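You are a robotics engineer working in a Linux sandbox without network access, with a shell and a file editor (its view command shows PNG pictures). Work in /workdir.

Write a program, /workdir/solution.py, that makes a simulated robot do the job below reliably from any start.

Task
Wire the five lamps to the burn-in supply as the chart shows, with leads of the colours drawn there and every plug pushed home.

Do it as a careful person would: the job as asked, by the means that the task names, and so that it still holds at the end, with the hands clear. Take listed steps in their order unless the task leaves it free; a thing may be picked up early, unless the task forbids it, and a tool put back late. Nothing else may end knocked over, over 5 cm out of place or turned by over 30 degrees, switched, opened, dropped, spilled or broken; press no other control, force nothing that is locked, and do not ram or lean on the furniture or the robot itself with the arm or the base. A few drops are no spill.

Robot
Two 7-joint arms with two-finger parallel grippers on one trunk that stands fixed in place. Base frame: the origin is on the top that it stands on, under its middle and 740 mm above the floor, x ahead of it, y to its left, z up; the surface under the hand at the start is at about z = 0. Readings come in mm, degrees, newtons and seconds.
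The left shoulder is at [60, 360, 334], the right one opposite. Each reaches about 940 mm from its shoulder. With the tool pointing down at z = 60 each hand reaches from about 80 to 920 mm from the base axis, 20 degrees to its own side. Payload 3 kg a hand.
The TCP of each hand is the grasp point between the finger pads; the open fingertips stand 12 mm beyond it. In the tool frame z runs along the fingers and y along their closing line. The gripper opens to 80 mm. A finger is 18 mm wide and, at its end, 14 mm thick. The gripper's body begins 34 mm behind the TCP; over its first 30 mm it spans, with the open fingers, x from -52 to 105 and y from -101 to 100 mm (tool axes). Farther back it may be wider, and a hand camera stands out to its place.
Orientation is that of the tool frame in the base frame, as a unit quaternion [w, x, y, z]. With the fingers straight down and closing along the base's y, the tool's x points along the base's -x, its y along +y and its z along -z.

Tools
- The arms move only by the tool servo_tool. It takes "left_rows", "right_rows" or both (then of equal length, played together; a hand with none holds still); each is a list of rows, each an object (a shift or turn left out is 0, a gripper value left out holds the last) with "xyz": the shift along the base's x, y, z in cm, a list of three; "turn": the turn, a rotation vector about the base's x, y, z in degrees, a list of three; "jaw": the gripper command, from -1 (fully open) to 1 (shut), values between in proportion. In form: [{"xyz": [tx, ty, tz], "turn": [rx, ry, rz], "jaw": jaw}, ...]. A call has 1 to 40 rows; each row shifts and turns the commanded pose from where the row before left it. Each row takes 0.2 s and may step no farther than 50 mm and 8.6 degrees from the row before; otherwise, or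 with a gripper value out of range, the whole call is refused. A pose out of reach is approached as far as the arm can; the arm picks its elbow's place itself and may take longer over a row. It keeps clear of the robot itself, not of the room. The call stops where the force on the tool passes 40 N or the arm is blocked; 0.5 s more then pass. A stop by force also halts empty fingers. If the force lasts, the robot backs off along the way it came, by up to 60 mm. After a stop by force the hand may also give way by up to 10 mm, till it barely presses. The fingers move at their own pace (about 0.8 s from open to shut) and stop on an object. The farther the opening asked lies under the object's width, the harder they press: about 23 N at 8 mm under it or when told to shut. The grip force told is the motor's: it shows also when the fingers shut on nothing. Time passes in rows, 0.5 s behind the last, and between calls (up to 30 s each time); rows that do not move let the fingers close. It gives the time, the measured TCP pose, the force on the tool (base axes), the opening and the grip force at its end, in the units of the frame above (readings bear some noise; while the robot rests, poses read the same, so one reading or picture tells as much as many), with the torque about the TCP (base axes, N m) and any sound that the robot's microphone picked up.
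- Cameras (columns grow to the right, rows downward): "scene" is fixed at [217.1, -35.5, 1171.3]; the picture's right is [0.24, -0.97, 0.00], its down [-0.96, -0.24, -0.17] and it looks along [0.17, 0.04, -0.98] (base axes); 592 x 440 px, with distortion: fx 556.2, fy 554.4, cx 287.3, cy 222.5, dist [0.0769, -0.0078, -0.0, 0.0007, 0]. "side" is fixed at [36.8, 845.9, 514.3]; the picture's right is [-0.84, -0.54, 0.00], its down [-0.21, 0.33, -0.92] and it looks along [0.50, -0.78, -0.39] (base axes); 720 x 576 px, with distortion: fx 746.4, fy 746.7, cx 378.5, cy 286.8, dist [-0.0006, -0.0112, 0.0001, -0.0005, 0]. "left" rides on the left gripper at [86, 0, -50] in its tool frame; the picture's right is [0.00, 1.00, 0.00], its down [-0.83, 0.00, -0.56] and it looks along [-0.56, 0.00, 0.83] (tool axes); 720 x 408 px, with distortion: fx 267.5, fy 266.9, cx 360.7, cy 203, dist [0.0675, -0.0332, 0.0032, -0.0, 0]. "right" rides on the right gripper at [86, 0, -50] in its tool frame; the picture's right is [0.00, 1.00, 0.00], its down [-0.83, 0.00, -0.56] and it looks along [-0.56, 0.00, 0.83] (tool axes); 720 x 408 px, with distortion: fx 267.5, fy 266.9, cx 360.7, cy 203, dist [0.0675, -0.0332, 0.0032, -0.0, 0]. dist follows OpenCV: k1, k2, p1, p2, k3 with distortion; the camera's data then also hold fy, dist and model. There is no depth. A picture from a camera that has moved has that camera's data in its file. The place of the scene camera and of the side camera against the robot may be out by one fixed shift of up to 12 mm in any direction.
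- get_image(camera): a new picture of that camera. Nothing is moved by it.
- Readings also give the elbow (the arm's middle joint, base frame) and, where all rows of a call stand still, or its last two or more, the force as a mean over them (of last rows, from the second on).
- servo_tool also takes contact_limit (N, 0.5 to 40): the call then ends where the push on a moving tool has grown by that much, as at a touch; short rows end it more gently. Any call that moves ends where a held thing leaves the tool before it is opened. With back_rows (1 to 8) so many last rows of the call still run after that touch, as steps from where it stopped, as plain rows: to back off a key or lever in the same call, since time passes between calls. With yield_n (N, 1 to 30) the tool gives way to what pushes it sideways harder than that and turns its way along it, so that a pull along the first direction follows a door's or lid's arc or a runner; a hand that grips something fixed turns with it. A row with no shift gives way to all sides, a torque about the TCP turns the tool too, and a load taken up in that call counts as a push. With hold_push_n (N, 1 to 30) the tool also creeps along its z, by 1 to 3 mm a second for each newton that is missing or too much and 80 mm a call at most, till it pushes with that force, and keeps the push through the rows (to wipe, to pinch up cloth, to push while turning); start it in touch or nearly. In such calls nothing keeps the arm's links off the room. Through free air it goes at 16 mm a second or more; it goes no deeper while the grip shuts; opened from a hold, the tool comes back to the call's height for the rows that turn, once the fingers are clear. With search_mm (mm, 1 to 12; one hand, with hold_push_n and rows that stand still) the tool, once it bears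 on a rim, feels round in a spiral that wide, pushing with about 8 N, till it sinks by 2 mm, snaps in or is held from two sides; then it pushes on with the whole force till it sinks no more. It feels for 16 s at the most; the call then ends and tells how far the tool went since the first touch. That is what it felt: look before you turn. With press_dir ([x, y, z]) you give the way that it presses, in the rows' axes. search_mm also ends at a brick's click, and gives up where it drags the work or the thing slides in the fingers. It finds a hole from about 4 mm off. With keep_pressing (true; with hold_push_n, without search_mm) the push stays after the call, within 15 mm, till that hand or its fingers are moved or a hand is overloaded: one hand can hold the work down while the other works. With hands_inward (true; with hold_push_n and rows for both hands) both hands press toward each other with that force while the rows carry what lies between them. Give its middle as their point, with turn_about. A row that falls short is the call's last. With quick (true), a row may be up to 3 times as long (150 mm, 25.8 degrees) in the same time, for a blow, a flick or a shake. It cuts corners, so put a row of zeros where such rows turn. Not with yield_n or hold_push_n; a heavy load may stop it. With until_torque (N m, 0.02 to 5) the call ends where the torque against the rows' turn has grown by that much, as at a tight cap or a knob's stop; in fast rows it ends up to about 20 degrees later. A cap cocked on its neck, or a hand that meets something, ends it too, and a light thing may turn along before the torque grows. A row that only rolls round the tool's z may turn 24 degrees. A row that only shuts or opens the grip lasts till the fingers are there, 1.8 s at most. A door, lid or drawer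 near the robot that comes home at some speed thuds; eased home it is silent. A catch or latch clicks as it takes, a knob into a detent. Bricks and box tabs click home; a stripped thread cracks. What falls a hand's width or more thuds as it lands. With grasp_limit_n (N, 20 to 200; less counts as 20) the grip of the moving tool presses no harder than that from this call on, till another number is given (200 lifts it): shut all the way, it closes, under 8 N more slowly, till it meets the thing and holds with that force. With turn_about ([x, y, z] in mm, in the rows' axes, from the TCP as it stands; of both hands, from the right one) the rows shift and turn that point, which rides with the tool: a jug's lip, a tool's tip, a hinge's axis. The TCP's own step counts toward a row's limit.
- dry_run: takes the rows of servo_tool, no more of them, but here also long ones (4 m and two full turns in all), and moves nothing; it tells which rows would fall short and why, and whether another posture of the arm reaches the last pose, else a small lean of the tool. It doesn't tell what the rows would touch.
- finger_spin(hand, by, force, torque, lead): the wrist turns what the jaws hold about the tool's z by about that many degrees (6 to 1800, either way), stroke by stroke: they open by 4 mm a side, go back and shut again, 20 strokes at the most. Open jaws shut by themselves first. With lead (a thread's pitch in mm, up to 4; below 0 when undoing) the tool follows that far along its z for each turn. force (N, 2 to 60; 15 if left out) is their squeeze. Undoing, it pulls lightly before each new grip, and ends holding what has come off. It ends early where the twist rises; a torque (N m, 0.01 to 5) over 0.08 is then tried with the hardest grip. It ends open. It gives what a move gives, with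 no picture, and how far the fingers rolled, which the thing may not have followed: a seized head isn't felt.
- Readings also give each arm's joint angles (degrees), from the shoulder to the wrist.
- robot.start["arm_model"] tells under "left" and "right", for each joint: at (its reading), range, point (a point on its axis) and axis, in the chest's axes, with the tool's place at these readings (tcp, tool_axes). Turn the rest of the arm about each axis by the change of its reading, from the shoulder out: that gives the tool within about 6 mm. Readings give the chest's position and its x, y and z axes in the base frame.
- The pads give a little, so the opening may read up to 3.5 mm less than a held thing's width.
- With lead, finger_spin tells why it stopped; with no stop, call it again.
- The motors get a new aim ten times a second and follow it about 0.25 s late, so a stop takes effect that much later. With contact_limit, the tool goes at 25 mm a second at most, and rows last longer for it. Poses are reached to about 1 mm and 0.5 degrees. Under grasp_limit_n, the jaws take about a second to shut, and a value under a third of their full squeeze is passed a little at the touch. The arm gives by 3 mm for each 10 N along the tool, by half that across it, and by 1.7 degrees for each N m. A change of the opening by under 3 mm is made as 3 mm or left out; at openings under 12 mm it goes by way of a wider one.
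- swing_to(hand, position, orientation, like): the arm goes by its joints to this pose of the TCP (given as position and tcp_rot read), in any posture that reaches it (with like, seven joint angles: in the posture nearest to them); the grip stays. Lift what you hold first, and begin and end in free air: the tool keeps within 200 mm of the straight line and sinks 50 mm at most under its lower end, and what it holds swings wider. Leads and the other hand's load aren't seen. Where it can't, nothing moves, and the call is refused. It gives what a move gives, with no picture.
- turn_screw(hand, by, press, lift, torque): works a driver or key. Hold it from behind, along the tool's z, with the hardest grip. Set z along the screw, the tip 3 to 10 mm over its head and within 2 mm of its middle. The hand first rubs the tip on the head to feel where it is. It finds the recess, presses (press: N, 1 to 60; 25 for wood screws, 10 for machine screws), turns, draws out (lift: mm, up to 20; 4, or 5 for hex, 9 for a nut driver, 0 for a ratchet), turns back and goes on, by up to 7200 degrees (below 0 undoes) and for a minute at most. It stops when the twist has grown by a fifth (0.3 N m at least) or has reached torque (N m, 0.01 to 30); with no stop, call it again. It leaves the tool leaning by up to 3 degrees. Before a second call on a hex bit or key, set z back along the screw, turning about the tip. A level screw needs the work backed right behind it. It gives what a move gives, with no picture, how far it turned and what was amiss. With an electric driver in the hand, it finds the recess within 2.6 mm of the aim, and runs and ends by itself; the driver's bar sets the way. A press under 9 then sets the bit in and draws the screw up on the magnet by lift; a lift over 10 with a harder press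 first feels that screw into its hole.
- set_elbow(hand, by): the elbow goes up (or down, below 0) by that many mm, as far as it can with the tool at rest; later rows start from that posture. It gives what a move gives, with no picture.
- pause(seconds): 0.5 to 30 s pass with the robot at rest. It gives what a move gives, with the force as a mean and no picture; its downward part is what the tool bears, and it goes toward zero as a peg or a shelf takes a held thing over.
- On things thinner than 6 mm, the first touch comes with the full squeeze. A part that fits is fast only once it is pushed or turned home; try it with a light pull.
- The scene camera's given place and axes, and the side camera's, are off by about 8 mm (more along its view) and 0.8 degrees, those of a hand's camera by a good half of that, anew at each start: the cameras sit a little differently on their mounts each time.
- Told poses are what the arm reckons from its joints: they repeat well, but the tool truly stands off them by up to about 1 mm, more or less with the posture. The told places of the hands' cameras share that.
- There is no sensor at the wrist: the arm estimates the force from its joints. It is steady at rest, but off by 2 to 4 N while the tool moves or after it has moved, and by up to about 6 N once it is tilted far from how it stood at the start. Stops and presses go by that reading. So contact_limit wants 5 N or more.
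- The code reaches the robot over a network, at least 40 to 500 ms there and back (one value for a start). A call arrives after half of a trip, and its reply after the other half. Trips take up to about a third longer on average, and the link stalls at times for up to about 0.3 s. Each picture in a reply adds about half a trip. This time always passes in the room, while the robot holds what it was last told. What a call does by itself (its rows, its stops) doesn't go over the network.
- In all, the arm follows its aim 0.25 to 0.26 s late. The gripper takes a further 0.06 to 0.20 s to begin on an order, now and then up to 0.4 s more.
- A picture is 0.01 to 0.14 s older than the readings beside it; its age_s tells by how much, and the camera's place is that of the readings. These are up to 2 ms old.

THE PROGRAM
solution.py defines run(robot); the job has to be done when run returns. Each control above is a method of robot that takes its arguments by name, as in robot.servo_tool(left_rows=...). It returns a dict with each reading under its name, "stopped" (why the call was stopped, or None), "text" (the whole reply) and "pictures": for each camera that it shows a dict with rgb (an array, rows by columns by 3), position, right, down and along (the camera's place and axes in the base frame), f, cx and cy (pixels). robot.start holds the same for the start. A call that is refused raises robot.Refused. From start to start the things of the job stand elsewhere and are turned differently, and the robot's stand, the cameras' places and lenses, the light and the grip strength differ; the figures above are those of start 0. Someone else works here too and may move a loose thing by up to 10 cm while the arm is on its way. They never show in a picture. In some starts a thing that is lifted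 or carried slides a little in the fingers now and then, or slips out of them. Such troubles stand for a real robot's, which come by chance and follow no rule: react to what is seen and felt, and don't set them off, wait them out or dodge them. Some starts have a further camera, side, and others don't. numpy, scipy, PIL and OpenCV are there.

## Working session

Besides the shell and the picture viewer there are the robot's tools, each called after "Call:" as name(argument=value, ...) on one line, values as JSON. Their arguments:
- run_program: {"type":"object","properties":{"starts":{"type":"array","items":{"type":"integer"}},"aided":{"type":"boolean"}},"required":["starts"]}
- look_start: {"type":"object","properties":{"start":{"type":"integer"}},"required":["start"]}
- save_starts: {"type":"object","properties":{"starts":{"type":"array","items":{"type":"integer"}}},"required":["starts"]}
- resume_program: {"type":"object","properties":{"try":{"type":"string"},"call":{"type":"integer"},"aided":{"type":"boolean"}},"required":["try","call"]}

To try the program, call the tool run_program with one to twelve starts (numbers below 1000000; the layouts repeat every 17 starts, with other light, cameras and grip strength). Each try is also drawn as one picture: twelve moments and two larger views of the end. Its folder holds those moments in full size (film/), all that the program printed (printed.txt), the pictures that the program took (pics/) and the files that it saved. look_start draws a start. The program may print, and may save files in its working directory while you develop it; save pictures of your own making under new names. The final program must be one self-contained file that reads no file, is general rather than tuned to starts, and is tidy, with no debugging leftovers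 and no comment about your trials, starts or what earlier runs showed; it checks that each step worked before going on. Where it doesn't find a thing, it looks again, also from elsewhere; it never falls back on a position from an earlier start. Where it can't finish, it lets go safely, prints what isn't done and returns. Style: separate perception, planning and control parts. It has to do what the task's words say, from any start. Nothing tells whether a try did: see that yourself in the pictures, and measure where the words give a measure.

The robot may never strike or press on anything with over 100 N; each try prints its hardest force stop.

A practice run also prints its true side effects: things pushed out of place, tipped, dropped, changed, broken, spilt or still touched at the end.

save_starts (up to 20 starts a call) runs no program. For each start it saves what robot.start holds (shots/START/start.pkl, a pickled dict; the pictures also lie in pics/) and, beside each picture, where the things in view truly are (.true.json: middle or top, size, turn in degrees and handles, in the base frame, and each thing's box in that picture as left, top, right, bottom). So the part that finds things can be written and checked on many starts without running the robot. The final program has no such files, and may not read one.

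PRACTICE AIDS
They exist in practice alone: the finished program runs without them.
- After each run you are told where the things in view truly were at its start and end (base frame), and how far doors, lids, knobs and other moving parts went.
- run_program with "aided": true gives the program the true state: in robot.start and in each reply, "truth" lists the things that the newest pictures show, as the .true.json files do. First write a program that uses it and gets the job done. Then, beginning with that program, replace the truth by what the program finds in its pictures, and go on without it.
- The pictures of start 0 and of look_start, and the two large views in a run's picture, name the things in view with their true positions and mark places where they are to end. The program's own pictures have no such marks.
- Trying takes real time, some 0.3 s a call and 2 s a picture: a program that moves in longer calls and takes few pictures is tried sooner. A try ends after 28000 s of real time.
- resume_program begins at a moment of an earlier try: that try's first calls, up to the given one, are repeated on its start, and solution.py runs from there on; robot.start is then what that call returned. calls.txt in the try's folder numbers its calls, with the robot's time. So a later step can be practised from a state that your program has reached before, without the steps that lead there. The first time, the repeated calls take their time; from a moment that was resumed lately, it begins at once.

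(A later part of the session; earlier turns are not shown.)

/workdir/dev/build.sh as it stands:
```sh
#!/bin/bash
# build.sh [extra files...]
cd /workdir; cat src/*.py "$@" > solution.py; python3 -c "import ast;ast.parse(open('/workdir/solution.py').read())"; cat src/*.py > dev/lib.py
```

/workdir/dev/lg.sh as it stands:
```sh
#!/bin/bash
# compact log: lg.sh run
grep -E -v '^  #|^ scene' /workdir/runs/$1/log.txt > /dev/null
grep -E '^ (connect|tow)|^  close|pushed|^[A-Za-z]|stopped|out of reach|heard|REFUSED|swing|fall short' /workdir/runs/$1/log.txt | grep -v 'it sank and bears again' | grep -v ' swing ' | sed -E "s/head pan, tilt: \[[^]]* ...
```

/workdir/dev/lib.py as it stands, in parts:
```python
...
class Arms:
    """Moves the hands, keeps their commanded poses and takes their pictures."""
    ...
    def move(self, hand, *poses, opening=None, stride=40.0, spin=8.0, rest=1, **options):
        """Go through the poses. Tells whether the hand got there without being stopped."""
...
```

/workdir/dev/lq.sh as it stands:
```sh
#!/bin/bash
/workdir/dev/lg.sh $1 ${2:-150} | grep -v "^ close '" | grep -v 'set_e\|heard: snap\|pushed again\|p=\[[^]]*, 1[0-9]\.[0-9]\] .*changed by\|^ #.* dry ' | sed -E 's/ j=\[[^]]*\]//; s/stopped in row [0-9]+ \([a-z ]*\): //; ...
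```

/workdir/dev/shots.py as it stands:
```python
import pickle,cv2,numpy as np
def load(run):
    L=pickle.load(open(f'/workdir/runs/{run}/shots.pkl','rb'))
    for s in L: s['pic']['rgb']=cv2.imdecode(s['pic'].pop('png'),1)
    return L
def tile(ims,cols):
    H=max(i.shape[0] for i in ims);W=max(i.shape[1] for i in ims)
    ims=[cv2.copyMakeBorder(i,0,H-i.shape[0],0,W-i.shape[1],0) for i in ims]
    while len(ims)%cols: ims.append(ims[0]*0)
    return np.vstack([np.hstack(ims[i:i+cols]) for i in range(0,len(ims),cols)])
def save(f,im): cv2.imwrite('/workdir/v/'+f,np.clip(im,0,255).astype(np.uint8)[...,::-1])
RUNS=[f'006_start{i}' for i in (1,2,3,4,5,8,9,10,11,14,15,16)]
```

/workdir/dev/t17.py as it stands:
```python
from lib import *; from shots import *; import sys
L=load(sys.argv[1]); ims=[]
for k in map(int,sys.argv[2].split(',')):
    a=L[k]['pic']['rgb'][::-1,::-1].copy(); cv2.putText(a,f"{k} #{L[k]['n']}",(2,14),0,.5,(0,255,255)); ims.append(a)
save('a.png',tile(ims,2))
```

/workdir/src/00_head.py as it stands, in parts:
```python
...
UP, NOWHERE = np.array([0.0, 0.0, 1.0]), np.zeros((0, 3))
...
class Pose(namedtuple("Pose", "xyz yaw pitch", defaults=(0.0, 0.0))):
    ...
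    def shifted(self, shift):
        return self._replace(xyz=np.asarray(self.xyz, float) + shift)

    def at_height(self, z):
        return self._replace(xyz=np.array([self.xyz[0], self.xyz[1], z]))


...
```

Call:
run_program(starts=[120,121,122,123,124,125,126,127,128,130,134,135])

```text
start 120: the program ran to its end; ended at 1736 s after 482 calls; force stops 0; side effects: none; picture: runs/037_start120/film.png
truly, at the start (base frame, mm): red lead middle [338.0, 140.0, 3.0]; red plug middle [441.0, 202.0, 7.0], turned -70.0 degrees; red plug middle [457.0, 160.0, 7.0], turned -70.0 degrees; blue lead middle [284.0, 329.0, 3.0]; blue plug middle [402.0, 310.0, 7.0], turned -110.0 degrees; blue plug middle [387.0, 268.0, 7.0], turned -110.0 degrees; green lead middle [449.0, -272.0, 3.0]; green plug middle [572.0, -262.0, 7.0], turned -109.0 degrees; green plug middle [558.0, -304.0, 7.0], turned -109.0 degrees; black lead middle [310.0, 426.0, 3.0]; black plug middle [430.0, 439.0, 7.0], turned -94.0 degrees; black plug middle [426.0, 395.0, 7.0], turned -94.0 degrees; orange lead middle [311.0, -394.0, 3.0]; orange plug middle [431.0, -395.0, 7.0], turned -101.0 degrees; orange plug middle [423.0, -439.0, 7.0], turned -101.0 degrees; wiring chart middle [670.0, 254.0, 133.0], turned -79.0 degrees
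truly, at the end (base frame, mm): red lead middle [315.0, 12.0, 47.0]; red plug middle [446.0, 15.0, 98.0], turned 90.0 degrees; red plug middle [365.0, 81.0, 40.0], turned -93.0 degrees; blue lead middle [318.0, 82.0, 37.0]; blue plug middle [446.0, 80.0, 98.0], turned 94.0 degrees; blue plug middle [366.0, 15.0, 40.0], turned -90.0 degrees; green lead middle [333.0, -109.0, 75.0]; green plug middle [446.0, -180.0, 98.0], turned 90.0 degrees; green plug middle [365.0, -51.0, 40.0], turned -87.0 degrees; black lead middle [307.0, -111.0, 81.0]; black plug middle [366.0, -115.0, 40.0], turned -90.0 degrees; black plug middle [446.0, -50.0, 98.0], turned 90.0 degrees; orange lead middle [334.0, -193.0, 41.0]; orange plug middle [366.0, -180.0, 40.0], turned -90.0 degrees; orange plug middle [445.0, -115.0, 97.0], turned 87.0 degrees
FAILED lay green
PUTBACK green stopped in row 15 (left hand): the force on the tool changed by as much as was asked; the commanded pose now lies on the row's line, as far along as the tool got
PUTBACK green None
FAILED lay green
UNPLUG ('black', 'lamp')
inspect 0
done in 17 clock 1731
real time 867 cpu 42

start 121: the program ran to its end; ended at 1146 s after 322 calls; force stops 0; side effects: none; picture: runs/037_start121/film.png
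truly, at the start (base frame, mm): red lead middle [364.0, 205.0, 4.0]; red plug middle [478.0, 152.0, 7.0], turned -126.0 degrees; red plug middle [441.0, 120.0, 7.0], turned -120.0 degrees; blue lead middle [336.0, 246.0, 3.0]; blue plug middle [457.0, 246.0, 7.0], turned -103.0 degrees; blue plug middle [447.0, 203.0, 7.0], turned -102.0 degrees; green lead middle [287.0, -396.0, 3.0]; green plug middle [390.0, -333.0, 7.0], turned -69.0 degrees; green plug middle [405.0, -375.0, 7.0], turned -69.0 degrees; black lead middle [361.0, 330.0, 3.0]; black plug middle [470.0, 379.0, 7.0], turned -76.0 degrees; black plug middle [482.0, 337.0, 7.0], turned -76.0 degrees; orange lead middle [458.0, -387.0, 5.0]; orange plug middle [566.0, -431.0, 7.0], turned -123.0 degrees; orange plug middle [542.0, -467.0, 7.0], turned -124.0 degrees; wiring chart middle [651.0, 360.0, 133.0], turned -85.0 degrees
truly, at the end (base frame, mm): red lead middle [328.0, 37.0, 40.0]; red plug middle [366.0, 30.0, 40.0], turned 90.0 degrees; red plug middle [446.0, -35.0, 98.0], turned -90.0 degrees; blue lead middle [324.0, 42.0, 49.0]; blue plug middle [366.0, -35.0, 40.0], turned -91.0 degrees; blue plug middle [446.0, 30.0, 98.0], turned -90.0 degrees; green lead middle [320.0, -195.0, 42.0]; green plug middle [446.0, -230.0, 98.0], turned -90.0 degrees; green plug middle [365.0, -100.0, 39.0], turned -90.0 degrees; black lead middle [321.0, -90.0, 31.0]; black plug middle [365.0, -165.0, 39.0], turned -90.0 degrees; black plug middle [446.0, -100.0, 98.0], turned 90.0 degrees; orange lead middle [331.0, -235.0, 45.0]; orange plug middle [366.0, -230.0, 40.0], turned -90.0 degrees; orange plug middle [446.0, -165.0, 98.0], turned 90.0 degrees
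inspect 0
done in 11 clock 1140
real time 626 cpu 43

start 122: the program ran to its end; ended at 1170 s after 326 calls; force stops 0; side effects: none; picture: runs/037_start122/film.png
truly, at the start (base frame, mm): red lead middle [343.0, 215.0, 3.0]; red plug middle [463.0, 217.0, 7.0], turned -100.0 degrees; red plug middle [456.0, 174.0, 7.0], turned -100.0 degrees; blue lead middle [276.0, 349.0, 4.0]; blue plug middle [391.0, 314.0, 7.0], turned -115.0 degrees; blue plug middle [370.0, 275.0, 7.0], turned -118.0 degrees; green lead middle [296.0, -266.0, 3.0]; green plug middle [415.0, -283.0, 7.0], turned -108.0 degrees; green plug middle [401.0, -324.0, 7.0], turned -108.0 degrees; black lead middle [266.0, 380.0, 6.0]; black plug middle [373.0, 432.0, 7.0], turned -75.0 degrees; black plug middle [389.0, 380.0, 7.0], turned -84.0 degrees; orange lead middle [401.0, -374.0, 3.0]; orange plug middle [521.0, -364.0, 7.0], turned -96.0 degrees; orange plug middle [516.0, -408.0, 7.0], turned -96.0 degrees; wiring chart middle [659.0, 351.0, 133.0], turned -79.0 degrees
truly, at the end (base frame, mm): red lead middle [325.0, 2.0, 56.0]; red plug middle [366.0, 80.0, 40.0], turned -90.0 degrees; red plug middle [446.0, 15.0, 98.0], turned 90.0 degrees; blue lead middle [314.0, 80.0, 36.0]; blue plug middle [446.0, 80.0, 98.0], turned -95.0 degrees; blue plug middle [366.0, 15.0, 40.0], turned -90.0 degrees; green lead middle [321.0, -89.0, 61.0]; green plug middle [446.0, -180.0, 98.0], turned -90.0 degrees; green plug middle [366.0, -50.0, 40.0], turned 90.0 degrees; black lead middle [322.0, -39.0, 32.0]; black plug middle [366.0, -115.0, 40.0], turned -90.0 degrees; black plug middle [446.0, -50.0, 98.0], turned 90.0 degrees; orange lead middle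 [343.0, -196.0, 38.0]; orange plug middle [366.0, -180.0, 40.0], turned -90.0 degrees; orange plug middle [446.0, -115.0, 98.0], turned 90.0 degrees
REGRIP
inspect 0
done in 11 clock 1165
real time 614 cpu 28

start 123: the program ran to its end; ended at 1355 s after 367 calls; force stops 0; side effects: none; picture: runs/037_start123/film.png
truly, at the start (base frame, mm): red lead middle [217.0, 60.0, 3.0]; red plug middle [327.0, 107.0, 7.0], turned -77.0 degrees; red plug middle [337.0, 64.0, 7.0], turned -77.0 degrees; blue lead middle [410.0, 280.0, 3.0]; blue plug middle [524.0, 318.0, 7.0], turned -82.0 degrees; blue plug middle [530.0, 274.0, 7.0], turned -82.0 degrees; green lead middle [373.0, -335.0, 4.0]; green plug middle [472.0, -268.0, 7.0], turned -60.0 degrees; green plug middle [489.0, -303.0, 7.0], turned -68.0 degrees; black lead middle [399.0, 497.0, 3.0]; black plug middle [510.0, 452.0, 7.0], turned -123.0 degrees; black plug middle [486.0, 415.0, 7.0], turned -123.0 degrees; orange lead middle [318.0, -392.0, 4.0]; orange plug middle [440.0, -396.0, 7.0], turned -99.0 degrees; orange plug middle [427.0, -443.0, 7.0], turned -105.0 degrees; wiring chart middle [701.0, 305.0, 133.0], turned -86.0 degrees
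truly, at the end (base frame, mm): red lead middle [329.0, -1.0, 38.0]; red plug middle [446.0, 15.0, 98.0], turned -91.0 degrees; red plug middle [366.0, 80.0, 40.0], turned -90.0 degrees; blue lead middle [317.0, 79.0, 36.0]; blue plug middle [446.0, 80.0, 98.0], turned 91.0 degrees; blue plug middle [366.0, 15.0, 40.0], turned -90.0 degrees; green lead middle [327.0, -116.0, 67.0]; green plug middle [366.0, -50.0, 40.0], turned -90.0 degrees; green plug middle [446.0, -180.0, 98.0], turned -90.0 degrees; black lead middle [315.0, -40.0, 39.0]; black plug middle [365.0, -115.0, 40.0], turned -91.0 degrees; black plug middle [446.0, -50.0, 98.0], turned 90.0 degrees; orange lead middle [349.0, -199.0, 36.0]; orange plug middle [446.0, -115.0, 98.0], turned 90.0 degrees; orange plug middle [366.0, -180.0, 40.0], turned -90.0 degrees
inspect 0
done in 13 clock 1350
real time 702 cpu 44

start 124: the program ran to its end; ended at 1538 s after 402 calls; force stops 0; side effects: none; picture: runs/037_start124/film.png
truly, at the start (base frame, mm): red lead middle [237.0, 157.0, 3.0]; red plug middle [337.0, 224.0, 7.0], turned -67.0 degrees; red plug middle [354.0, 184.0, 7.0], turned -67.0 degrees; blue lead middle [280.0, 301.0, 3.0]; blue plug middle [399.0, 314.0, 7.0], turned -95.0 degrees; blue plug middle [396.0, 270.0, 7.0], turned -95.0 degrees; green lead middle [324.0, -279.0, 3.0]; green plug middle [447.0, -266.0, 7.0], turned -106.0 degrees; green plug middle [435.0, -308.0, 7.0], turned -107.0 degrees; black lead middle [293.0, 432.0, 3.0]; black plug middle [413.0, 443.0, 7.0], turned -95.0 degrees; black plug middle [409.0, 400.0, 7.0], turned -95.0 degrees; orange lead middle [306.0, -379.0, 3.0]; orange plug middle [426.0, -387.0, 7.0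], turned -104.0 degrees; orange plug middle [415.0, -430.0, 7.0], turned -104.0 degrees; wiring chart middle [597.0, 272.0, 133.0], turned -82.0 degrees
truly, at the end (base frame, mm): red lead middle [267.0, 24.0, 40.0]; red plug middle [316.0, 80.0, 40.0], turned -91.0 degrees; red plug middle [396.0, 15.0, 98.0], turned 89.0 degrees; blue lead middle [269.0, 86.0, 37.0]; blue plug middle [396.0, 80.0, 98.0], turned 91.0 degrees; blue plug middle [316.0, 15.0, 40.0], turned -90.0 degrees; green lead middle [260.0, -131.0, 50.0]; green plug middle [396.0, -180.0, 98.0], turned -90.0 degrees; green plug middle [316.0, -50.0, 40.0], turned -90.0 degrees; black lead middle [264.0, -47.0, 43.0]; black plug middle [316.0, -115.0, 40.0], turned -90.0 degrees; black plug middle [396.0, -50.0, 98.0], turned 92.0 degrees; orange lead middle [300.0, -199.0, 39.0]; orange plug middle [316.0, -180.0, 40.0], turned -90.0 degrees; orange plug middle [396.0, -115.0, 98.0], turned 90.0 degrees
MISSED black
MISSED black
inspect 0
done in 14 clock 1532
real time 729 cpu 39

start 125: the program ran to its end; ended at 1064 s after 304 calls; force stops 0; side effects: none; picture: runs/037_start125/film.png
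truly, at the start (base frame, mm): red lead middle [341.0, 216.0, 3.0]; red plug middle [464.0, 216.0, 7.0], turned -108.0 degrees; red plug middle [450.0, 174.0, 7.0], turned -108.0 degrees; blue lead middle [251.0, 250.0, 3.0]; blue plug middle [371.0, 256.0, 7.0], turned -98.0 degrees; blue plug middle [365.0, 212.0, 7.0], turned -98.0 degrees; green lead middle [307.0, -332.0, 3.0]; green plug middle [416.0, -281.0, 7.0], turned -76.0 degrees; green plug middle [426.0, -324.0, 7.0], turned -76.0 degrees; black lead middle [293.0, 391.0, 3.0]; black plug middle [404.0, 439.0, 7.0], turned -77.0 degrees; black plug middle [413.0, 396.0, 7.0], turned -77.0 degrees; orange lead middle [347.0, -446.0, 3.0]; orange plug middle [452.0, -386.0, 7.0], turned -70.0 degrees; orange plug middle [466.0, -427.0, 7.0], turned -70.0 degrees; wiring chart middle [670.0, 373.0, 133.0], turned -95.0 degrees
truly, at the end (base frame, mm): red lead middle [318.0, 17.0, 35.0]; red plug middle [366.0, 80.0, 40.0], turned -90.0 degrees; red plug middle [446.0, 15.0, 98.0], turned 72.0 degrees; blue lead middle [322.0, 94.0, 38.0]; blue plug middle [366.0, 15.0, 40.0], turned -90.0 degrees; blue plug middle [446.0, 80.0, 98.0], turned 90.0 degrees; green lead middle [319.0, -142.0, 49.0]; green plug middle [446.0, -180.0, 98.0], turned 146.0 degrees; green plug middle [366.0, -50.0, 40.0], turned -90.0 degrees; black lead middle [319.0, -41.0, 33.0]; black plug middle [366.0, -115.0, 40.0], turned -90.0 degrees; black plug middle [446.0, -50.0, 98.0], turned 90.0 degrees; orange lead middle [344.0, -197.0, 38.0]; orange plug middle [366.0, -180.0, 40.0], turned -90.0 degrees; orange plug middle [446.0, -115.0, 98.0], turned 90.0 degrees
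REGRIP
inspect 0
done in 10 clock 1059
real time 552 cpu 21

start 126: the program ran to its end; ended at 1272 s after 348 calls; force stops 0; side effects: none; picture: runs/037_start126/film.png
truly, at the start (base frame, mm): red lead middle [410.0, 177.0, 3.0]; red plug middle [514.0, 222.0, 7.0], turned -64.0 degrees; red plug middle [533.0, 183.0, 7.0], turned -64.0 degrees; blue lead middle [268.0, 258.0, 3.0]; blue plug middle [382.0, 296.0, 7.0], turned -82.0 degrees; blue plug middle [388.0, 252.0, 7.0], turned -82.0 degrees; green lead middle [349.0, -257.0, 3.0]; green plug middle [469.0, -269.0, 7.0], turned -106.0 degrees; green plug middle [457.0, -311.0, 7.0], turned -106.0 degrees; black lead middle [285.0, 352.0, 3.0]; black plug middle [402.0, 380.0, 7.0], turned -87.0 degrees; black plug middle [404.0, 337.0, 7.0], turned -87.0 degrees; orange lead middle [427.0, -369.0, 3.0]; orange plug middle [537.0, -319.0, 7.0], turned -76.0 degrees; orange plug middle [547.0, -362.0, 7.0], turned -76.0 degrees; wiring chart middle [712.0, 343.0, 133.0], turned -90.0 degrees
truly, at the end (base frame, mm): red lead middle [303.0, 30.0, 37.0]; red plug middle [366.0, 80.0, 40.0], turned -90.0 degrees; red plug middle [446.0, 15.0, 98.0], turned -90.0 degrees; blue lead middle [328.0, 81.0, 40.0]; blue plug middle [446.0, 80.0, 98.0], turned 90.0 degrees; blue plug middle [366.0, 15.0, 40.0], turned -90.0 degrees; green lead middle [334.0, -81.0, 50.0]; green plug middle [446.0, -180.0, 98.0], turned -90.0 degrees; green plug middle [366.0, -50.0, 40.0], turned 90.0 degrees; black lead middle [312.0, -51.0, 39.0]; black plug middle [446.0, -50.0, 98.0], turned -90.0 degrees; black plug middle [366.0, -115.0, 40.0], turned -90.0 degrees; orange lead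 middle [350.0, -197.0, 37.0]; orange plug middle [446.0, -115.0, 98.0], turned 89.0 degrees; orange plug middle [366.0, -180.0, 40.0], turned -90.0 degrees
inspect 0
done in 12 clock 1267
real time 658 cpu 34

start 127: the program ran to its end; ended at 1262 s after 344 calls; force stops 0; side effects: none; picture: runs/037_start127/film.png
truly, at the start (base frame, mm): red lead middle [228.0, 95.0, 3.0]; red plug middle [306.0, 187.0, 7.0], turned -51.0 degrees; red plug middle [334.0, 152.0, 7.0], turned -51.0 degrees; blue lead middle [297.0, 226.0, 3.0]; blue plug middle [395.0, 296.0, 7.0], turned -65.0 degrees; blue plug middle [413.0, 256.0, 7.0], turned -65.0 degrees; green lead middle [459.0, -267.0, 3.0]; green plug middle [583.0, -268.0, 7.0], turned -122.0 degrees; green plug middle [559.0, -306.0, 7.0], turned -122.0 degrees; black lead middle [263.0, 437.0, 3.0]; black plug middle [380.0, 406.0, 7.0], turned -116.0 degrees; black plug middle [361.0, 366.0, 7.0], turned -116.0 degrees; orange lead middle [323.0, -461.0, 3.0]; orange plug middle [430.0, -407.0, 7.0], turned -74.0 degrees; orange plug middle [443.0, -449.0, 7.0], turned -74.0 degrees; wiring chart middle [690.0, 354.0, 133.0], turned -97.0 degrees
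truly, at the end (base frame, mm): red lead middle [316.0, 12.0, 37.0]; red plug middle [446.0, 15.0, 98.0], turned 90.0 degrees; red plug middle [366.0, 80.0, 40.0], turned 90.0 degrees; blue lead middle [327.0, 77.0, 44.0]; blue plug middle [446.0, 80.0, 98.0], turned 89.0 degrees; blue plug middle [366.0, 15.0, 40.0], turned -90.0 degrees; green lead middle [314.0, -145.0, 37.0]; green plug middle [446.0, -180.0, 98.0], turned 90.0 degrees; green plug middle [365.0, -50.0, 39.0], turned -90.0 degrees; black lead middle [317.0, -39.0, 39.0]; black plug middle [366.0, -115.0, 40.0], turned -90.0 degrees; black plug middle [446.0, -50.0, 98.0], turned 90.0 degrees; orange lead middle [351.0, -202.0, 39.0]; orange plug middle [446.0, -115.0, 98.0], turned 90.0 degrees; orange plug middle [366.0, -180.0, 40.0], turned 90.0 degrees
inspect 0
done in 12 clock 1257
real time 638 cpu 34

start 128: the program ran to its end; ended at 1288 s after 346 calls; force stops 0; side effects: none; picture: runs/037_start128/film.png
truly, at the start (base frame, mm): red lead middle [311.0, 131.0, 3.0]; red plug middle [429.0, 106.0, 7.0], turned -112.0 degrees; blue lead middle [253.0, 204.0, 3.0]; blue plug middle [369.0, 231.0, 7.0], turned -87.0 degrees; blue plug middle [372.0, 188.0, 7.0], turned -90.0 degrees; green lead middle [429.0, -466.0, 3.0]; green plug middle [525.0, -466.0, 7.0], turned -68.0 degrees; green plug middle [542.0, -506.0, 7.0], turned -68.0 degrees; black lead middle [252.0, 275.0, 3.0]; black plug middle [366.0, 313.0, 7.0], turned -82.0 degrees; black plug middle [372.0, 270.0, 7.0], turned -82.0 degrees; orange lead middle [329.0, -526.0, 3.0]; orange plug middle [444.0, -489.0, 7.0], turned -83.0 degrees; orange plug middle [449.0, -533.0, 7.0],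 turned -83.0 degrees; wiring chart middle [636.0, 228.0, 133.0], turned -81.0 degrees
truly, at the end (base frame, mm): red lead middle [297.0, -1.0, 39.0]; red plug middle [316.0, -20.0, 40.0], turned 90.0 degrees; red plug middle [396.0, -85.0, 98.0], turned 90.0 degrees; blue lead middle [261.0, -20.0, 39.0]; blue plug middle [396.0, -20.0, 98.0], turned 94.0 degrees; blue plug middle [316.0, -85.0, 40.0], turned -90.0 degrees; green lead middle [313.0, -157.0, 58.0]; green plug middle [316.0, -150.0, 40.0], turned -90.0 degrees; green plug middle [396.0, -280.0, 98.0], turned -90.0 degrees; black lead middle [266.0, -141.0, 36.0]; black plug middle [316.0, -215.0, 40.0], turned -90.0 degrees; black plug middle [395.0, -150.0, 97.0], turned 90.0 degrees; orange lead middle [270.0, -223.0, 46.0]; orange plug middle [396.0, -215.0, 98.0], turned 90.0 degrees; orange plug middle [316.0, -280.0, 40.0], turned 13.0 degrees
inspect 0
done in 12 clock 1283
real time 702 cpu 43

start 130: the program ran to its end; ended at 1989 s after 536 calls; force stops 0; side effects: bi green a on the floor; bi green b on the floor; picture: runs/037_start130/film.png
truly, at the start (base frame, mm): red lead middle [257.0, 167.0, 4.0]; red plug middle [360.0, 226.0, 7.0], turned -74.0 degrees; red plug middle [373.0, 184.0, 7.0], turned -74.0 degrees; blue lead middle [168.0, 155.0, 3.0]; blue plug middle [279.0, 199.0, 7.0], turned -79.0 degrees; blue plug middle [288.0, 156.0, 7.0], turned -79.0 degrees; green lead middle [314.0, -265.0, 4.0]; green plug middle [421.0, -290.0, 7.0], turned -123.0 degrees; green plug middle [420.0, -336.0, 7.0], turned -119.0 degrees; black lead middle [355.0, 253.0, 3.0]; black plug middle [448.0, 278.0, 7.0], turned -53.0 degrees; black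 plug middle [475.0, 243.0, 7.0], turned -53.0 degrees; orange lead middle [372.0, -308.0, 3.0]; orange plug middle [483.0, -355.0, 7.0], turned -124.0 degrees; orange plug middle [458.0, -391.0, 7.0], turned -123.0 degrees; wiring chart middle [636.0, 306.0, 133.0], turned -86.0 degrees
truly, at the end (base frame, mm): red lead middle [264.0, 18.0, 35.0]; red plug middle [316.0, 80.0, 40.0], turned -90.0 degrees; red plug middle [396.0, 15.0, 97.0], turned -90.0 degrees; blue lead middle [297.0, 105.0, 44.0]; blue plug middle [395.0, 80.0, 97.0], turned 87.0 degrees; blue plug middle [316.0, 15.0, 40.0], turned -90.0 degrees; green lead middle [158.0, 681.0, -729.0]; black lead middle [328.0, -136.0, 63.0]; black plug middle [395.0, -50.0, 97.0], turned 90.0 degrees; black plug middle [315.0, -115.0, 40.0], turned -91.0 degrees; orange lead middle [270.0, -176.0, 52.0]; orange plug middle [316.0, -180.0, 40.0], turned -34.0 degrees; orange plug middle [395.0, -115.0, 97.0], turned -94.0 degrees
MISSED red
REGRIP
FAILED push orange
MISSED green
FAILED lay green
PUTBACK green stopped in row 6 (left hand): the force on the tool changed by as much as was asked; the commanded pose now lies on the row's line, as far along as the tool got
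inspect 1
Not done: no way was found to take the remaining leads. Leads not known to be wired: green
real time 1039 cpu 71

start 134: the program ran to its end; ended at 1595 s after 418 calls; force stops 0; side effects: none; picture: runs/037_start134/film.png
truly, at the start (base frame, mm): red lead middle [282.0, 126.0, 4.0]; red plug middle [406.0, 101.0, 7.0], turned -113.0 degrees; red plug middle [374.0, 59.0, 7.0], turned -107.0 degrees; blue lead middle [262.0, 157.0, 3.0]; blue plug middle [378.0, 189.0, 7.0], turned -85.0 degrees; blue plug middle [381.0, 144.0, 7.0], turned -87.0 degrees; green lead middle [386.0, -461.0, 4.0]; green plug middle [493.0, -421.0, 7.0], turned -73.0 degrees; green plug middle [506.0, -463.0, 7.0], turned -73.0 degrees; black lead middle [288.0, 360.0, 3.0]; black plug middle [408.0, 356.0, 7.0], turned -102.0 degrees; black plug middle [398.0, 313.0, 7.0], turned -103.0 degrees; orange lead middle [305.0, -431.0, 3.0]; orange plug middle [425.0, -434.0, 7.0], turned -102.0 degrees; orange plug middle [416.0, -477.0, 7.0], turned -102.0 degrees; wiring chart middle [553.0, 274.0, 133.0], turned -93.0 degrees
truly, at the end (base frame, mm): red lead middle [277.0, -97.0, 47.0]; red plug middle [396.0, -85.0, 98.0], turned -90.0 degrees; red plug middle [316.0, -20.0, 40.0], turned 90.0 degrees; blue lead middle [279.0, 1.0, 35.0]; blue plug middle [316.0, -85.0, 40.0], turned -90.0 degrees; blue plug middle [396.0, -20.0, 98.0], turned 90.0 degrees; green lead middle [263.0, -236.0, 58.0]; green plug middle [396.0, -280.0, 98.0], turned -90.0 degrees; green plug middle [316.0, -150.0, 40.0], turned -90.0 degrees; black lead middle [275.0, -136.0, 40.0]; black plug middle [316.0, -215.0, 40.0], turned -90.0 degrees;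 black plug middle [395.0, -150.0, 97.0], turned 0.0 degrees; orange lead middle [285.0, -192.0, 47.0]; orange plug middle [315.0, -279.0, 40.0], turned -92.0 degrees; orange plug middle [396.0, -215.0, 98.0], turned -90.0 degrees
MISSED orange
MISSED orange
MISSED orange
inspect 0
done in 16 clock 1590
real time 812 cpu 56

start 135: the program ran to its end; ended at 1474 s after 418 calls; force stops 0; side effects: none; picture: runs/037_start135/film.png
truly, at the start (base frame, mm): red lead middle [258.0, 314.0, 4.0]; red plug middle [378.0, 321.0, 7.0], turned -95.0 degrees; red plug middle [373.0, 277.0, 7.0], turned -97.0 degrees; blue lead middle [270.0, 358.0, 4.0]; blue plug middle [377.0, 402.0, 7.0], turned -80.0 degrees; blue plug middle [394.0, 364.0, 7.0], turned -84.0 degrees; green lead middle [460.0, -145.0, 6.0]; green plug middle [584.0, -142.0, 7.0], turned -118.0 degrees; green plug middle [563.0, -181.0, 7.0], turned -118.0 degrees; black lead middle [325.0, 491.0, 3.0]; black plug middle [442.0, 516.0, 7.0], turned -89.0 degrees; black plug middle [443.0, 472.0, 7.0], turned -89.0 degrees; orange lead middle [372.0, -175.0, 3.0]; orange plug middle [496.0, -186.0, 7.0], turned -120.0 degrees; orange plug middle [474.0, -224.0, 7.0], turned -120.0 degrees; wiring chart middle [658.0, 514.0, 133.0], turned -79.0 degrees
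truly, at the end (base frame, mm): red lead middle [323.0, 182.0, 39.0]; red plug middle [366.0, 180.0, 40.0], turned -90.0 degrees; red plug middle [446.0, 115.0, 98.0], turned 90.0 degrees; blue lead middle [317.0, 174.0, 38.0]; blue plug middle [446.0, 180.0, 98.0], turned 91.0 degrees; blue plug middle [366.0, 115.0, 40.0], turned -90.0 degrees; green lead middle [315.0, -49.0, 42.0]; green plug middle [446.0, -80.0, 98.0], turned -90.0 degrees; green plug middle [366.0, 50.0, 40.0], turned -91.0 degrees; black lead middle [313.0, -17.0, 55.0]; black plug middle [366.0, -15.0, 40.0], turned -91.0 degrees; black plug middle [446.0, 50.0, 98.0], turned -90.0 degrees; orange lead middle [325.0, -10.0, 49.0]; orange plug middle [446.0, -15.0, 98.0], turned 90.0 degrees; orange plug middle [366.0, -80.0, 40.0], turned -90.0 degrees
UNPLUG ('red', 'lamp')
UNPLUG ('blue', 'supply')
inspect 0
done in 14 clock 1469
real time 777 cpu 35
```

```bash
cd /workdir; dev/lq.sh 037_start130 190 | grep -v STOPPED | tail -42; grep -c '^ scene' runs/037_start130/log.txt
```

```text
 tow 'blue', 'right', [153.7, 127.8, 13. ], yaw=199.4), cost=2.8, yaw=199.4, ahead=-133.0)
 connect 'blue', 'right', [ 536.1, -428.1, 14.5], yaw=-57.8), cost=1.0, yaw=-57.8) supply [ 210. -209.3 7. ]
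 pushed blue right [ 3.2 0.4 -1.3] 1
 tow 'red', 'right', [262.5, 205.8, 13. ], yaw=8.4), cost=2.1, yaw=8.4, ahead=91.0)
 connect 'red', 'right', [ 505.7, -457.8, 14.5], yaw=13.8), cost=0.9, yaw=13.8) supply [ 233. -253.7 7. ]
 pushed red right [2.7 0.5 0.7] 1
 tow 'red', 'left', [ 184.5, -136.2, 13. ], yaw=-76.2), cost=4.2, yaw=283.7, ahead=103.0)
MISSED red
 tow 'blue', 'left', [ 175.9, -173.7, 14.5], yaw=-105.2), cost=4.4, yaw=-105.2)
 connect 'blue', 'left', [389.4, 303.4, 14.5], yaw=77.7), cost=0.8, yaw=77.7) lamp None
 pushed blue left [ 1.5 -1.4 0.9] 1
 tow 'red', 'left', [ 209.8, -154.3, 13. ], yaw=-68.2), cost=1.8, yaw=291.7, ahead=79.0)
 connect 'red', 'left', [ 216.7, -180.6, 14.5], yaw=-86.7), opening=60.0, cost=1.8, yaw=-86.7) lamp None
 pushed red left [-4.2 -1.4 -0.3] 1
 connect 'orange', 'right', [ 481.4, -353.9, 14.5], yaw=-32.0), cost=0.6, yaw=-32.0) supply [148.5 129.3 7. ]
REGRIP
 pushed orange right [-20.2 0.6 0. ] 0
FAILED push orange
 connect 'orange', 'right', [ 544. , -505. , 14.5], yaw=21.3), cost=1.0, yaw=21.3) supply [122.4 -9.1 7. ]
 pushed orange right [0.1 0.7 0.9] 1
 connect 'green', 'right', [ 411.4, -370.8, 14.5], yaw=-37.6), cost=0.5, yaw=-37.6) supply [217.1 231.3 7. ]
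 pushed green right [2.2 0.5 2.2] 1
 connect 'black', 'right', [471.9, 242.1, 14.5], yaw=35.6), cost=1.0, yaw=35.6) supply [ 435.7 -422. 7. ]
 pushed black right [-4.1 0.5 2.4] 1
 connect 'black', 'right', [ 435.3, -373.5, 14.5], yaw=-84.1), cost=0.7, yaw=-84.1) lamp None
 pushed black right [ 0.8 -0.1 2.2] 1
 tow 'orange', 'left', [135.7, -97.9, 14.7], yaw=-249.7, pitch=-15.0), cost=3.1, yaw=110.2, ahead=73.0)
 connect 'orange', 'right', [ 402.7, -373.2, 14.5], yaw=-86.2), cost=0.8, yaw=-86.2) lamp None
 pushed orange right [ 2. 0.2 -0.3] 1
 tow 'green', 'right', [215.7, -60.4, 13. ], yaw=4.6), cost=3.6, yaw=4.6, ahead=103.0)
MISSED green
 tow 'green', 'left', [270.6, -52.4, 15.4], yaw=-168.8, pitch=32.0), cost=3.0, yaw=191.1, ahead=-49.0)
 #425 servo l t=1706 p=[286.0, 19.3, 110.7] w=1.9 heard: pop the force on the tool changed by as much as was asked; the com
FAILED lay green
PUTBACK green the force on the tool changed by as much as was asked; the commanded pose now lies on the row's line, as far along as the tool got
 #434 servo r t=1733 p=[310.1, -49.9, 48.3] w=27.8 heard: thud, thud
inspect 1
Not done: no way was found to take the remaining leads. Leads not known to be wired: green
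real time 1039 cpu 71
20
```

```bash
cd /workdir; grep -n '#4[1-3][0-9] \|^ landing\|^ tow\|^  close' runs/037_start130/log.txt | tail -36 | sed -E 's/ j=\[[^]]*\]//; s/head pan, tilt: \[[^]]*\]//' | cut -c1-260; cd dev; python3 mm.py 037_start130:12,13,14,15,16,17,18,19
```

```text
460:  close Hold(colour='orange', hand='right', pose=Pose(xyz=array([ 401.9, -376.3,   14.5]), yaw=-86.39675196063273, pitch=0.0), opening=28.0, cost=0.6767844257522934, place=array([ 402. , -378.3,    7. ]), yaw=-86.39675196063273, plug=Plug(colour='orange', 
482: tow Hold(colour='green', hand='right', pose=Pose(xyz=array([215.7, -60.4,  13. ]), yaw=4.618996215527218, pitch=0.0), opening=28.0, cost=3.696666666666667, place=array([215.7, -60.4,   7. ]), yaw=4.618996215527204, plug=None, ahead=103.0)
485:  close Hold(colour='green', hand='right', pose=Pose(xyz=array([215.8, -60.5,  13. ]), yaw=-22.743284161222903, pitch=0.0), opening=36.0, cost=11.895897, place=array([215.8, -60.5,   2. ]), yaw=1.2567158387771258, plug=None, ahead=0.0)
489:  #410 servo r t=1667 p=[380.9, -399.4, 379.1] F=[-0.7, 1.4, -0.8] w=79.9
490:  #411 image right shot79
491:  #412 swing r t=1670 p=[170.0, -770.1, 559.6] F=[-0.9, 1.7, -0.1] w=79.9
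492:  #413 servo l t=1675 p=[381.1, 300.2, 380.1] F=[-0.5, 0.7, 0.0] w=79.9
493:  #414 image left shot80
494:  #415 swing l t=1678 p=[169.0, 770.2, 560.7] F=[-0.3, 2.1, -0.9] w=79.9
496:  #416 dry every row is in reach
497: tow Hold(colour='green', hand='left', pose=Pose(xyz=array([270.6, -52.4,  15.4]), yaw=-168.85981448216882, pitch=32.0), opening=28.0, cost=3.063624849319458, place=array([270.1, -52.5,   7. ]), yaw=191.14018551783118, plug=None, ahead=-49.0)
498:  #417 servo l t=1689 p=[271.5, -52.4, 110.7] F=[0.1, 0.0, 0.0] w=79.9
499:  #418 image left shot81
500:  close Hold(colour='green', hand='left', pose=Pose(xyz=array([267. , -52.6,  15.4]), yaw=-178.41155270775576, pitch=32.0), opening=28.0, cost=2.7195287, place=array([266.6, -52.6,   2. ]), yaw=181.58844729224427, plug=None, ahead=0.0)
501:  #419 servo l t=1691 p=[268.6, -52.6, 33.9] F=[-0.2, -0.2, 0.2] w=27.8
502:  #420 servo l t=1692 p=[268.1, -52.1, 18.6] F=[0.9, 0.2, 0.0] w=27.8
504:  #421 servo l t=1695 p=[267.5, -52.2, 15.1] F=[0.3, -0.4, 1.1] w=27.8 stopped in row 8 (left hand): the force on the tool changed by as much as was asked; the commanded pose now lies on the row's line, as far along as the tool got
505:  #422 servo l t=1696 p=[268.6, -52.0, 16.2] F=[0.0, 0.1, 0.9] w=27.8
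506:  #423 servo l t=1698 p=[268.6, -52.0, 16.1] F=[-0.2, 0.3, 0.9] w=2.2
507:  #424 dry every row is in reach
508: landing Pose(xyz=array([345. , 259.9,  16.4]), yaw=-113.59611985246731, pitch=32.0)
510:  #425 servo l t=1706 p=[286.0, 19.3, 110.7] F=[0.7, 0.0, -0.5] w=1.9 heard: pop stopped in row 6 (left hand): the force on the tool changed by as much as was asked; the commanded pose now lies on the row's line, as far along as the tool got
513:  #426 servo l t=1711 p=[267.1, -53.3, 102.1] F=[1.7, 1.0, -1.0] w=1.9
514:  #427 servo l t=1713 p=[267.0, -53.3, 102.0] F=[2.0, 1.0, -0.6] w=79.4
515:  #428 servo l t=1714 p=[266.5, -52.5, 162.6] F=[-0.1, 0.8, 0.1] w=79.4
517:  #429 servo l t=1716 p=[266.7, -53.0, 338.7] F=[3.1, -0.8, -1.5] w=79.4
518:  #430 swing l t=1720 p=[169.7, 769.9, 559.9] F=[-0.4, 1.0, -1.9] w=79.4
519:  #431 servo r t=1727 p=[309.6, -50.8, 112.3] F=[-0.4, 1.1, -1.6] w=27.8
520:  #432 servo r t=1729 p=[309.9, -50.8, 65.2] F=[-0.9, 1.8, -0.8] w=27.8
521:  #433 servo r t=1730 p=[309.7, -50.2, 53.9] F=[0.2, 2.3, 0.8] w=27.8
522:  #434 servo r t=1733 p=[310.1, -49.9, 48.3] F=[-0.6, 1.7, 1.4] w=27.8 heard: thud, thud
523:  #435 servo r t=1735 p=[310.1, -49.8, 48.1] F=[-1.2, 1.4, 0.6] w=0.0
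524:  #436 servo r t=1737 p=[310.3, -50.7, 47.9] F=[-1.3, 2.5, 0.7] w=28.1
525:  #437 servo r t=1739 p=[294.4, -50.7, 107.5] F=[0.2, 2.5, -0.4] w=28.1
527:  #438 servo r t=1742 p=[395.2, -48.6, 329.6] F=[-2.4, 0.1, 0.1] w=79.9
528:  #439 image right shot82
```

View /workdir/v/a.png

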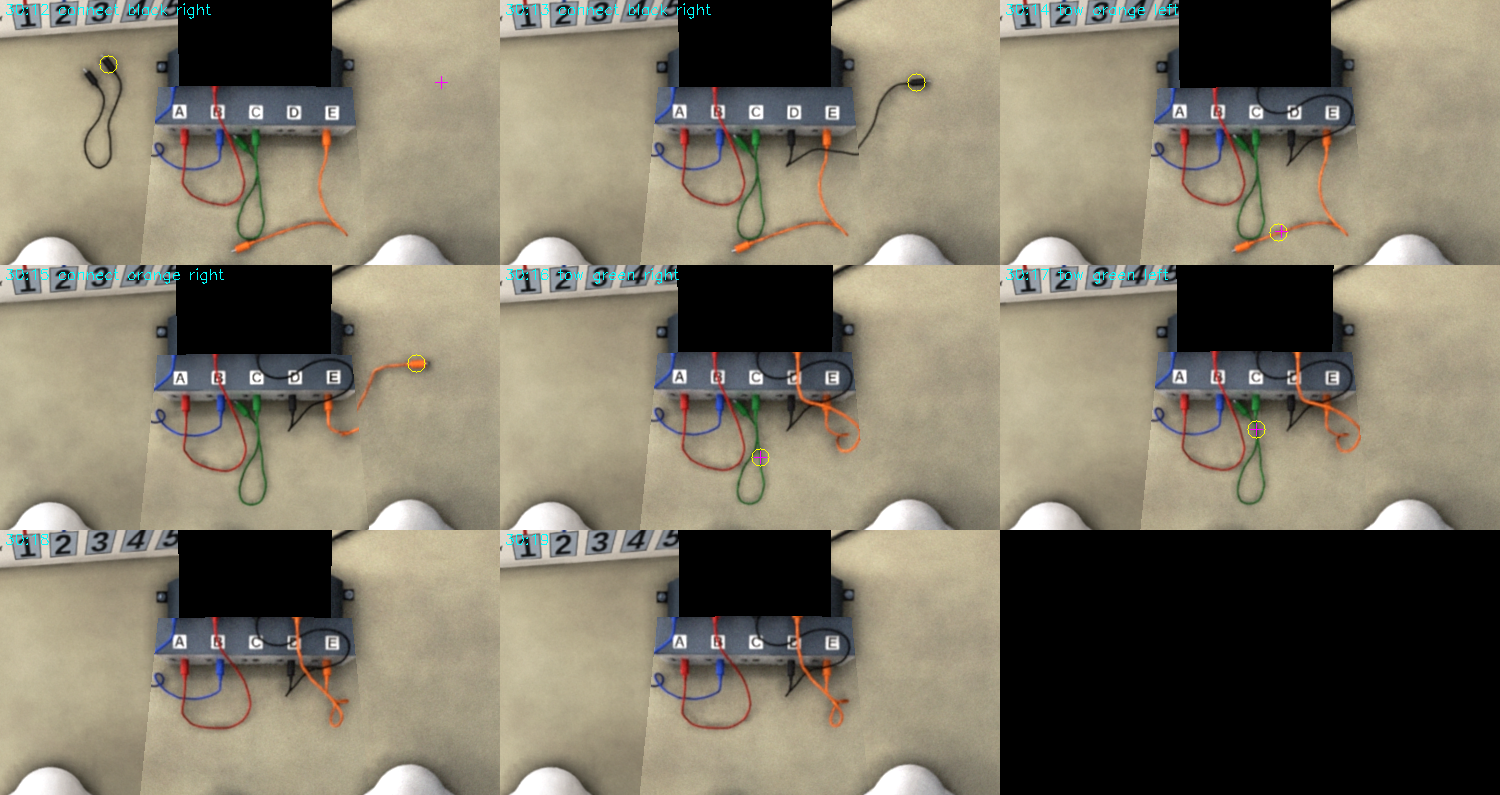

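```bash
cd /workdir; grep -n '#2[6-9][0-9] \|#30[0-9] \|^ connect' runs/037_start130/log.txt | sed -E 's/ j=\[[^]]*\]//; s/head pan, tilt: \[[^]]*\]//' | awk '/connect Hold\(colour=.green/{p=1} p' | head -22 | cut -c1-200; cat > dev/x_t.py <<'E'

def run(robot):
    arms = Arms(robot)
    def snap(tag):
        for cam in ('left','side','scene'):
            try: p = robot.get_image(camera=cam)['pictures'][cam]
            except Exception as e: continue
            cv2.imwrite(f'z_{tag}_{cam}.png', p['rgb'][..., ::-1])
    snap('a')
    arms.move('left', opening=80, rest=4); snap('b')
    arms.move('left', arms.aim['left'].shifted(60*UP), stride=20); snap('c')
    arms.move('left', arms.aim['left'].at_height(340)); snap('d')
E
dev/build.sh dev/x_t.py; grep -n '^42[4-7]' runs/037_start130/calls.txt | cut -c1-150
```

```text
349: connect Hold(colour='green', hand='right', pose=Pose(xyz=array([ 411.4, -370.8,   14.5]), yaw=-37.698974649165386, pitch=0.0), opening=28.0, cost=0.5766012862587848, place=array([ 413., -372.,   
350:  #293 servo r t=1186 p=[411.8, -370.9, 110.3] F=[-2.0, 2.5, 0.0] w=79.9
351:  #294 image right shot57
353:  #295 servo r t=1189 p=[412.6, -373.4, 32.1] F=[-0.5, 1.8, -0.4] w=27.6
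354:  #296 servo r t=1190 p=[412.9, -372.8, 21.1] F=[-0.8, 0.7, -0.1] w=27.6
355:  #297 servo r t=1193 p=[412.7, -373.4, 14.6] F=[-1.5, 1.9, -0.6] w=27.6
356:  #298 servo r t=1195 p=[412.7, -373.5, 14.7] F=[-1.3, 1.9, -0.3] w=13.0
357:  #299 servo r t=1252 p=[273.5, 230.6, 360.6] F=[-1.3, 1.4, -0.2] w=13.0
358:  #300 set_e r t=1254 p=[273.4, 230.7, 360.9] F=[-0.9, 1.6, -0.8] w=13.0 right hand out of reach, approached as far as the arm can: row 1
359:  #301 servo r t=1270 p=[288.2, -51.9, 109.0] F=[0.0, 2.0, -1.4] w=12.7
360:  #302 servo r t=1273 p=[288.7, -51.8, 49.0] F=[-1.3, 1.9, -0.2] w=12.7
361:  #303 servo r t=1276 p=[300.8, -51.5, 48.6] F=[-0.1, 2.3, -1.9] w=12.7
362:  #304 servo r t=1280 p=[315.9, -50.2, 49.7] F=[-1.1, 0.1, -0.3] w=12.7 the right tool went since the first touch: [7.9, 0.2, 0.9] heard: snap stopped in row 3 (right hand): it sank and bears agai
364:  #305 servo r t=1282 p=[315.9, -50.2, 49.7] F=[-0.3, 0.1, -1.0] w=27.6
365:  #306 servo r t=1283 p=[300.4, -50.2, 110.0] F=[0.0, 1.4, 0.1] w=27.6
366:  #307 servo r t=1286 p=[269.6, -49.5, 380.9] F=[-1.5, -0.5, -1.1] w=79.7
367:  #308 image right shot58
368:  #309 servo r t=1290 p=[380.3, -399.0, 379.9] F=[-0.8, 0.3, 0.6] w=79.7
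378: connect Hold(colour='black', hand='right', pose=Pose(xyz=array([471.9, 242.1,  14.5]), yaw=35.63018662712421, pitch=0.0), opening=28.0, cost=1.0887692672186402, place=array([473.5, 243.3,   7. ])
407: connect Hold(colour='black', hand='right', pose=Pose(xyz=array([ 435.3, -373.5,   14.5]), yaw=-84.18693269433467, pitch=0.0), opening=28.0, cost=0.7053539095235568, place=array([ 435.5, -375.4,  
457: connect Hold(colour='orange', hand='right', pose=Pose(xyz=array([ 402.7, -373.2,   14.5]), yaw=-86.29276947552543, pitch=0.0), opening=28.0, cost=0.8440139071578311, place=array([ 402.9, -375.2, 
424:424 1698.5 s dry_run
425:425 1706.4 s servo_tool
426:426 1710.6 s servo_tool
427:427 1712.7 s servo_tool
```

Call:
resume_program(try="037_start130", call=426)

```text
start 130: the program ran to its end; ended at 1720 s after 15 calls; force stops 0; side effects: bi green is still touched; picture: runs/038_start130/film.png
truly, at the start (base frame, mm): red lead middle [257.0, 167.0, 4.0]; red plug middle [360.0, 226.0, 7.0], turned -74.0 degrees; red plug middle [373.0, 184.0, 7.0], turned -74.0 degrees; blue lead middle [168.0, 155.0, 3.0]; blue plug middle [279.0, 199.0, 7.0], turned -79.0 degrees; blue plug middle [288.0, 156.0, 7.0], turned -79.0 degrees; green lead middle [314.0, -265.0, 4.0]; green plug middle [421.0, -290.0, 7.0], turned -123.0 degrees; green plug middle [420.0, -336.0, 7.0], turned -119.0 degrees; black lead middle [355.0, 253.0, 3.0]; black plug middle [448.0, 278.0, 7.0], turned -53.0 degrees; black plug middle [475.0, 243.0, 7.0], turned -53.0 degrees; orange lead middle [372.0, -308.0, 3.0]; orange plug middle [483.0, -355.0, 7.0], turned -124.0 degrees; orange plug middle [458.0, -391.0, 7.0], turned -123.0 degrees; wiring chart middle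 [636.0, 306.0, 133.0], turned -86.0 degrees
truly, at the end (base frame, mm): red lead middle [257.0, 21.0, 38.0]; red plug middle [316.0, 80.0, 40.0], turned -90.0 degrees; red plug middle [396.0, 15.0, 98.0], turned -90.0 degrees; blue lead middle [297.0, 105.0, 45.0]; blue plug middle [396.0, 80.0, 99.0], turned 92.0 degrees; blue plug middle [316.0, 15.0, 40.0], turned -91.0 degrees; green lead middle [241.0, -6.0, 240.0]; green plug middle [211.0, 15.0, 53.0], turned 91.0 degrees; green plug middle [306.0, -16.0, 263.0], turned -122.0 degrees; black lead middle [330.0, -138.0, 68.0]; black plug middle [395.0, -51.0, 99.0], turned 92.0 degrees; black plug middle [315.0, -115.0, 41.0], turned -90.0 degrees; orange lead middle [279.0, -184.0, 62.0]; orange plug middle [316.0, -180.0, 40.0], turned -143.0 degrees; orange plug middle [396.0, -115.0, 99.0], turned -87.0 degrees
```

```bash
cd /workdir/dev; ls ../runs/038_start130; python3 - <<'E'
from shots import *
import glob
ims=[]
for t in 'abcd':
    ims.append(cv2.imread(f'/workdir/runs/038_start130/z_{t}_left.png')[::-1,::-1,::-1].copy())
save('a.png',tile(ims,2))
f=sorted(glob.glob('/workdir/runs/038_start130/z_?_side.png'))
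if f: save('b.png',tile([cv2.imread(x)[:,:,::-1] for x in f],2))
E
python3 t17.py 037_start130 57,58; cp ../v/a.png ../v/c.png; python3 - <<'E'
from shots import *
save('a.png',tile([cv2.imread(f'/workdir/runs/038_start130/z_{t}_left.png')[::-1,::-1,::-1].copy() for t in 'abcd'],2))
E
```

```text
calls.txt
film
film.png
pics
printed.txt
solution.py
z_a_left.png
z_a_scene.png
z_a_side.png
z_b_left.png
z_b_scene.png
z_b_side.png
z_c_left.png
z_c_scene.png
z_c_side.png
z_d_left.png
z_d_scene.png
z_d_side.png
```

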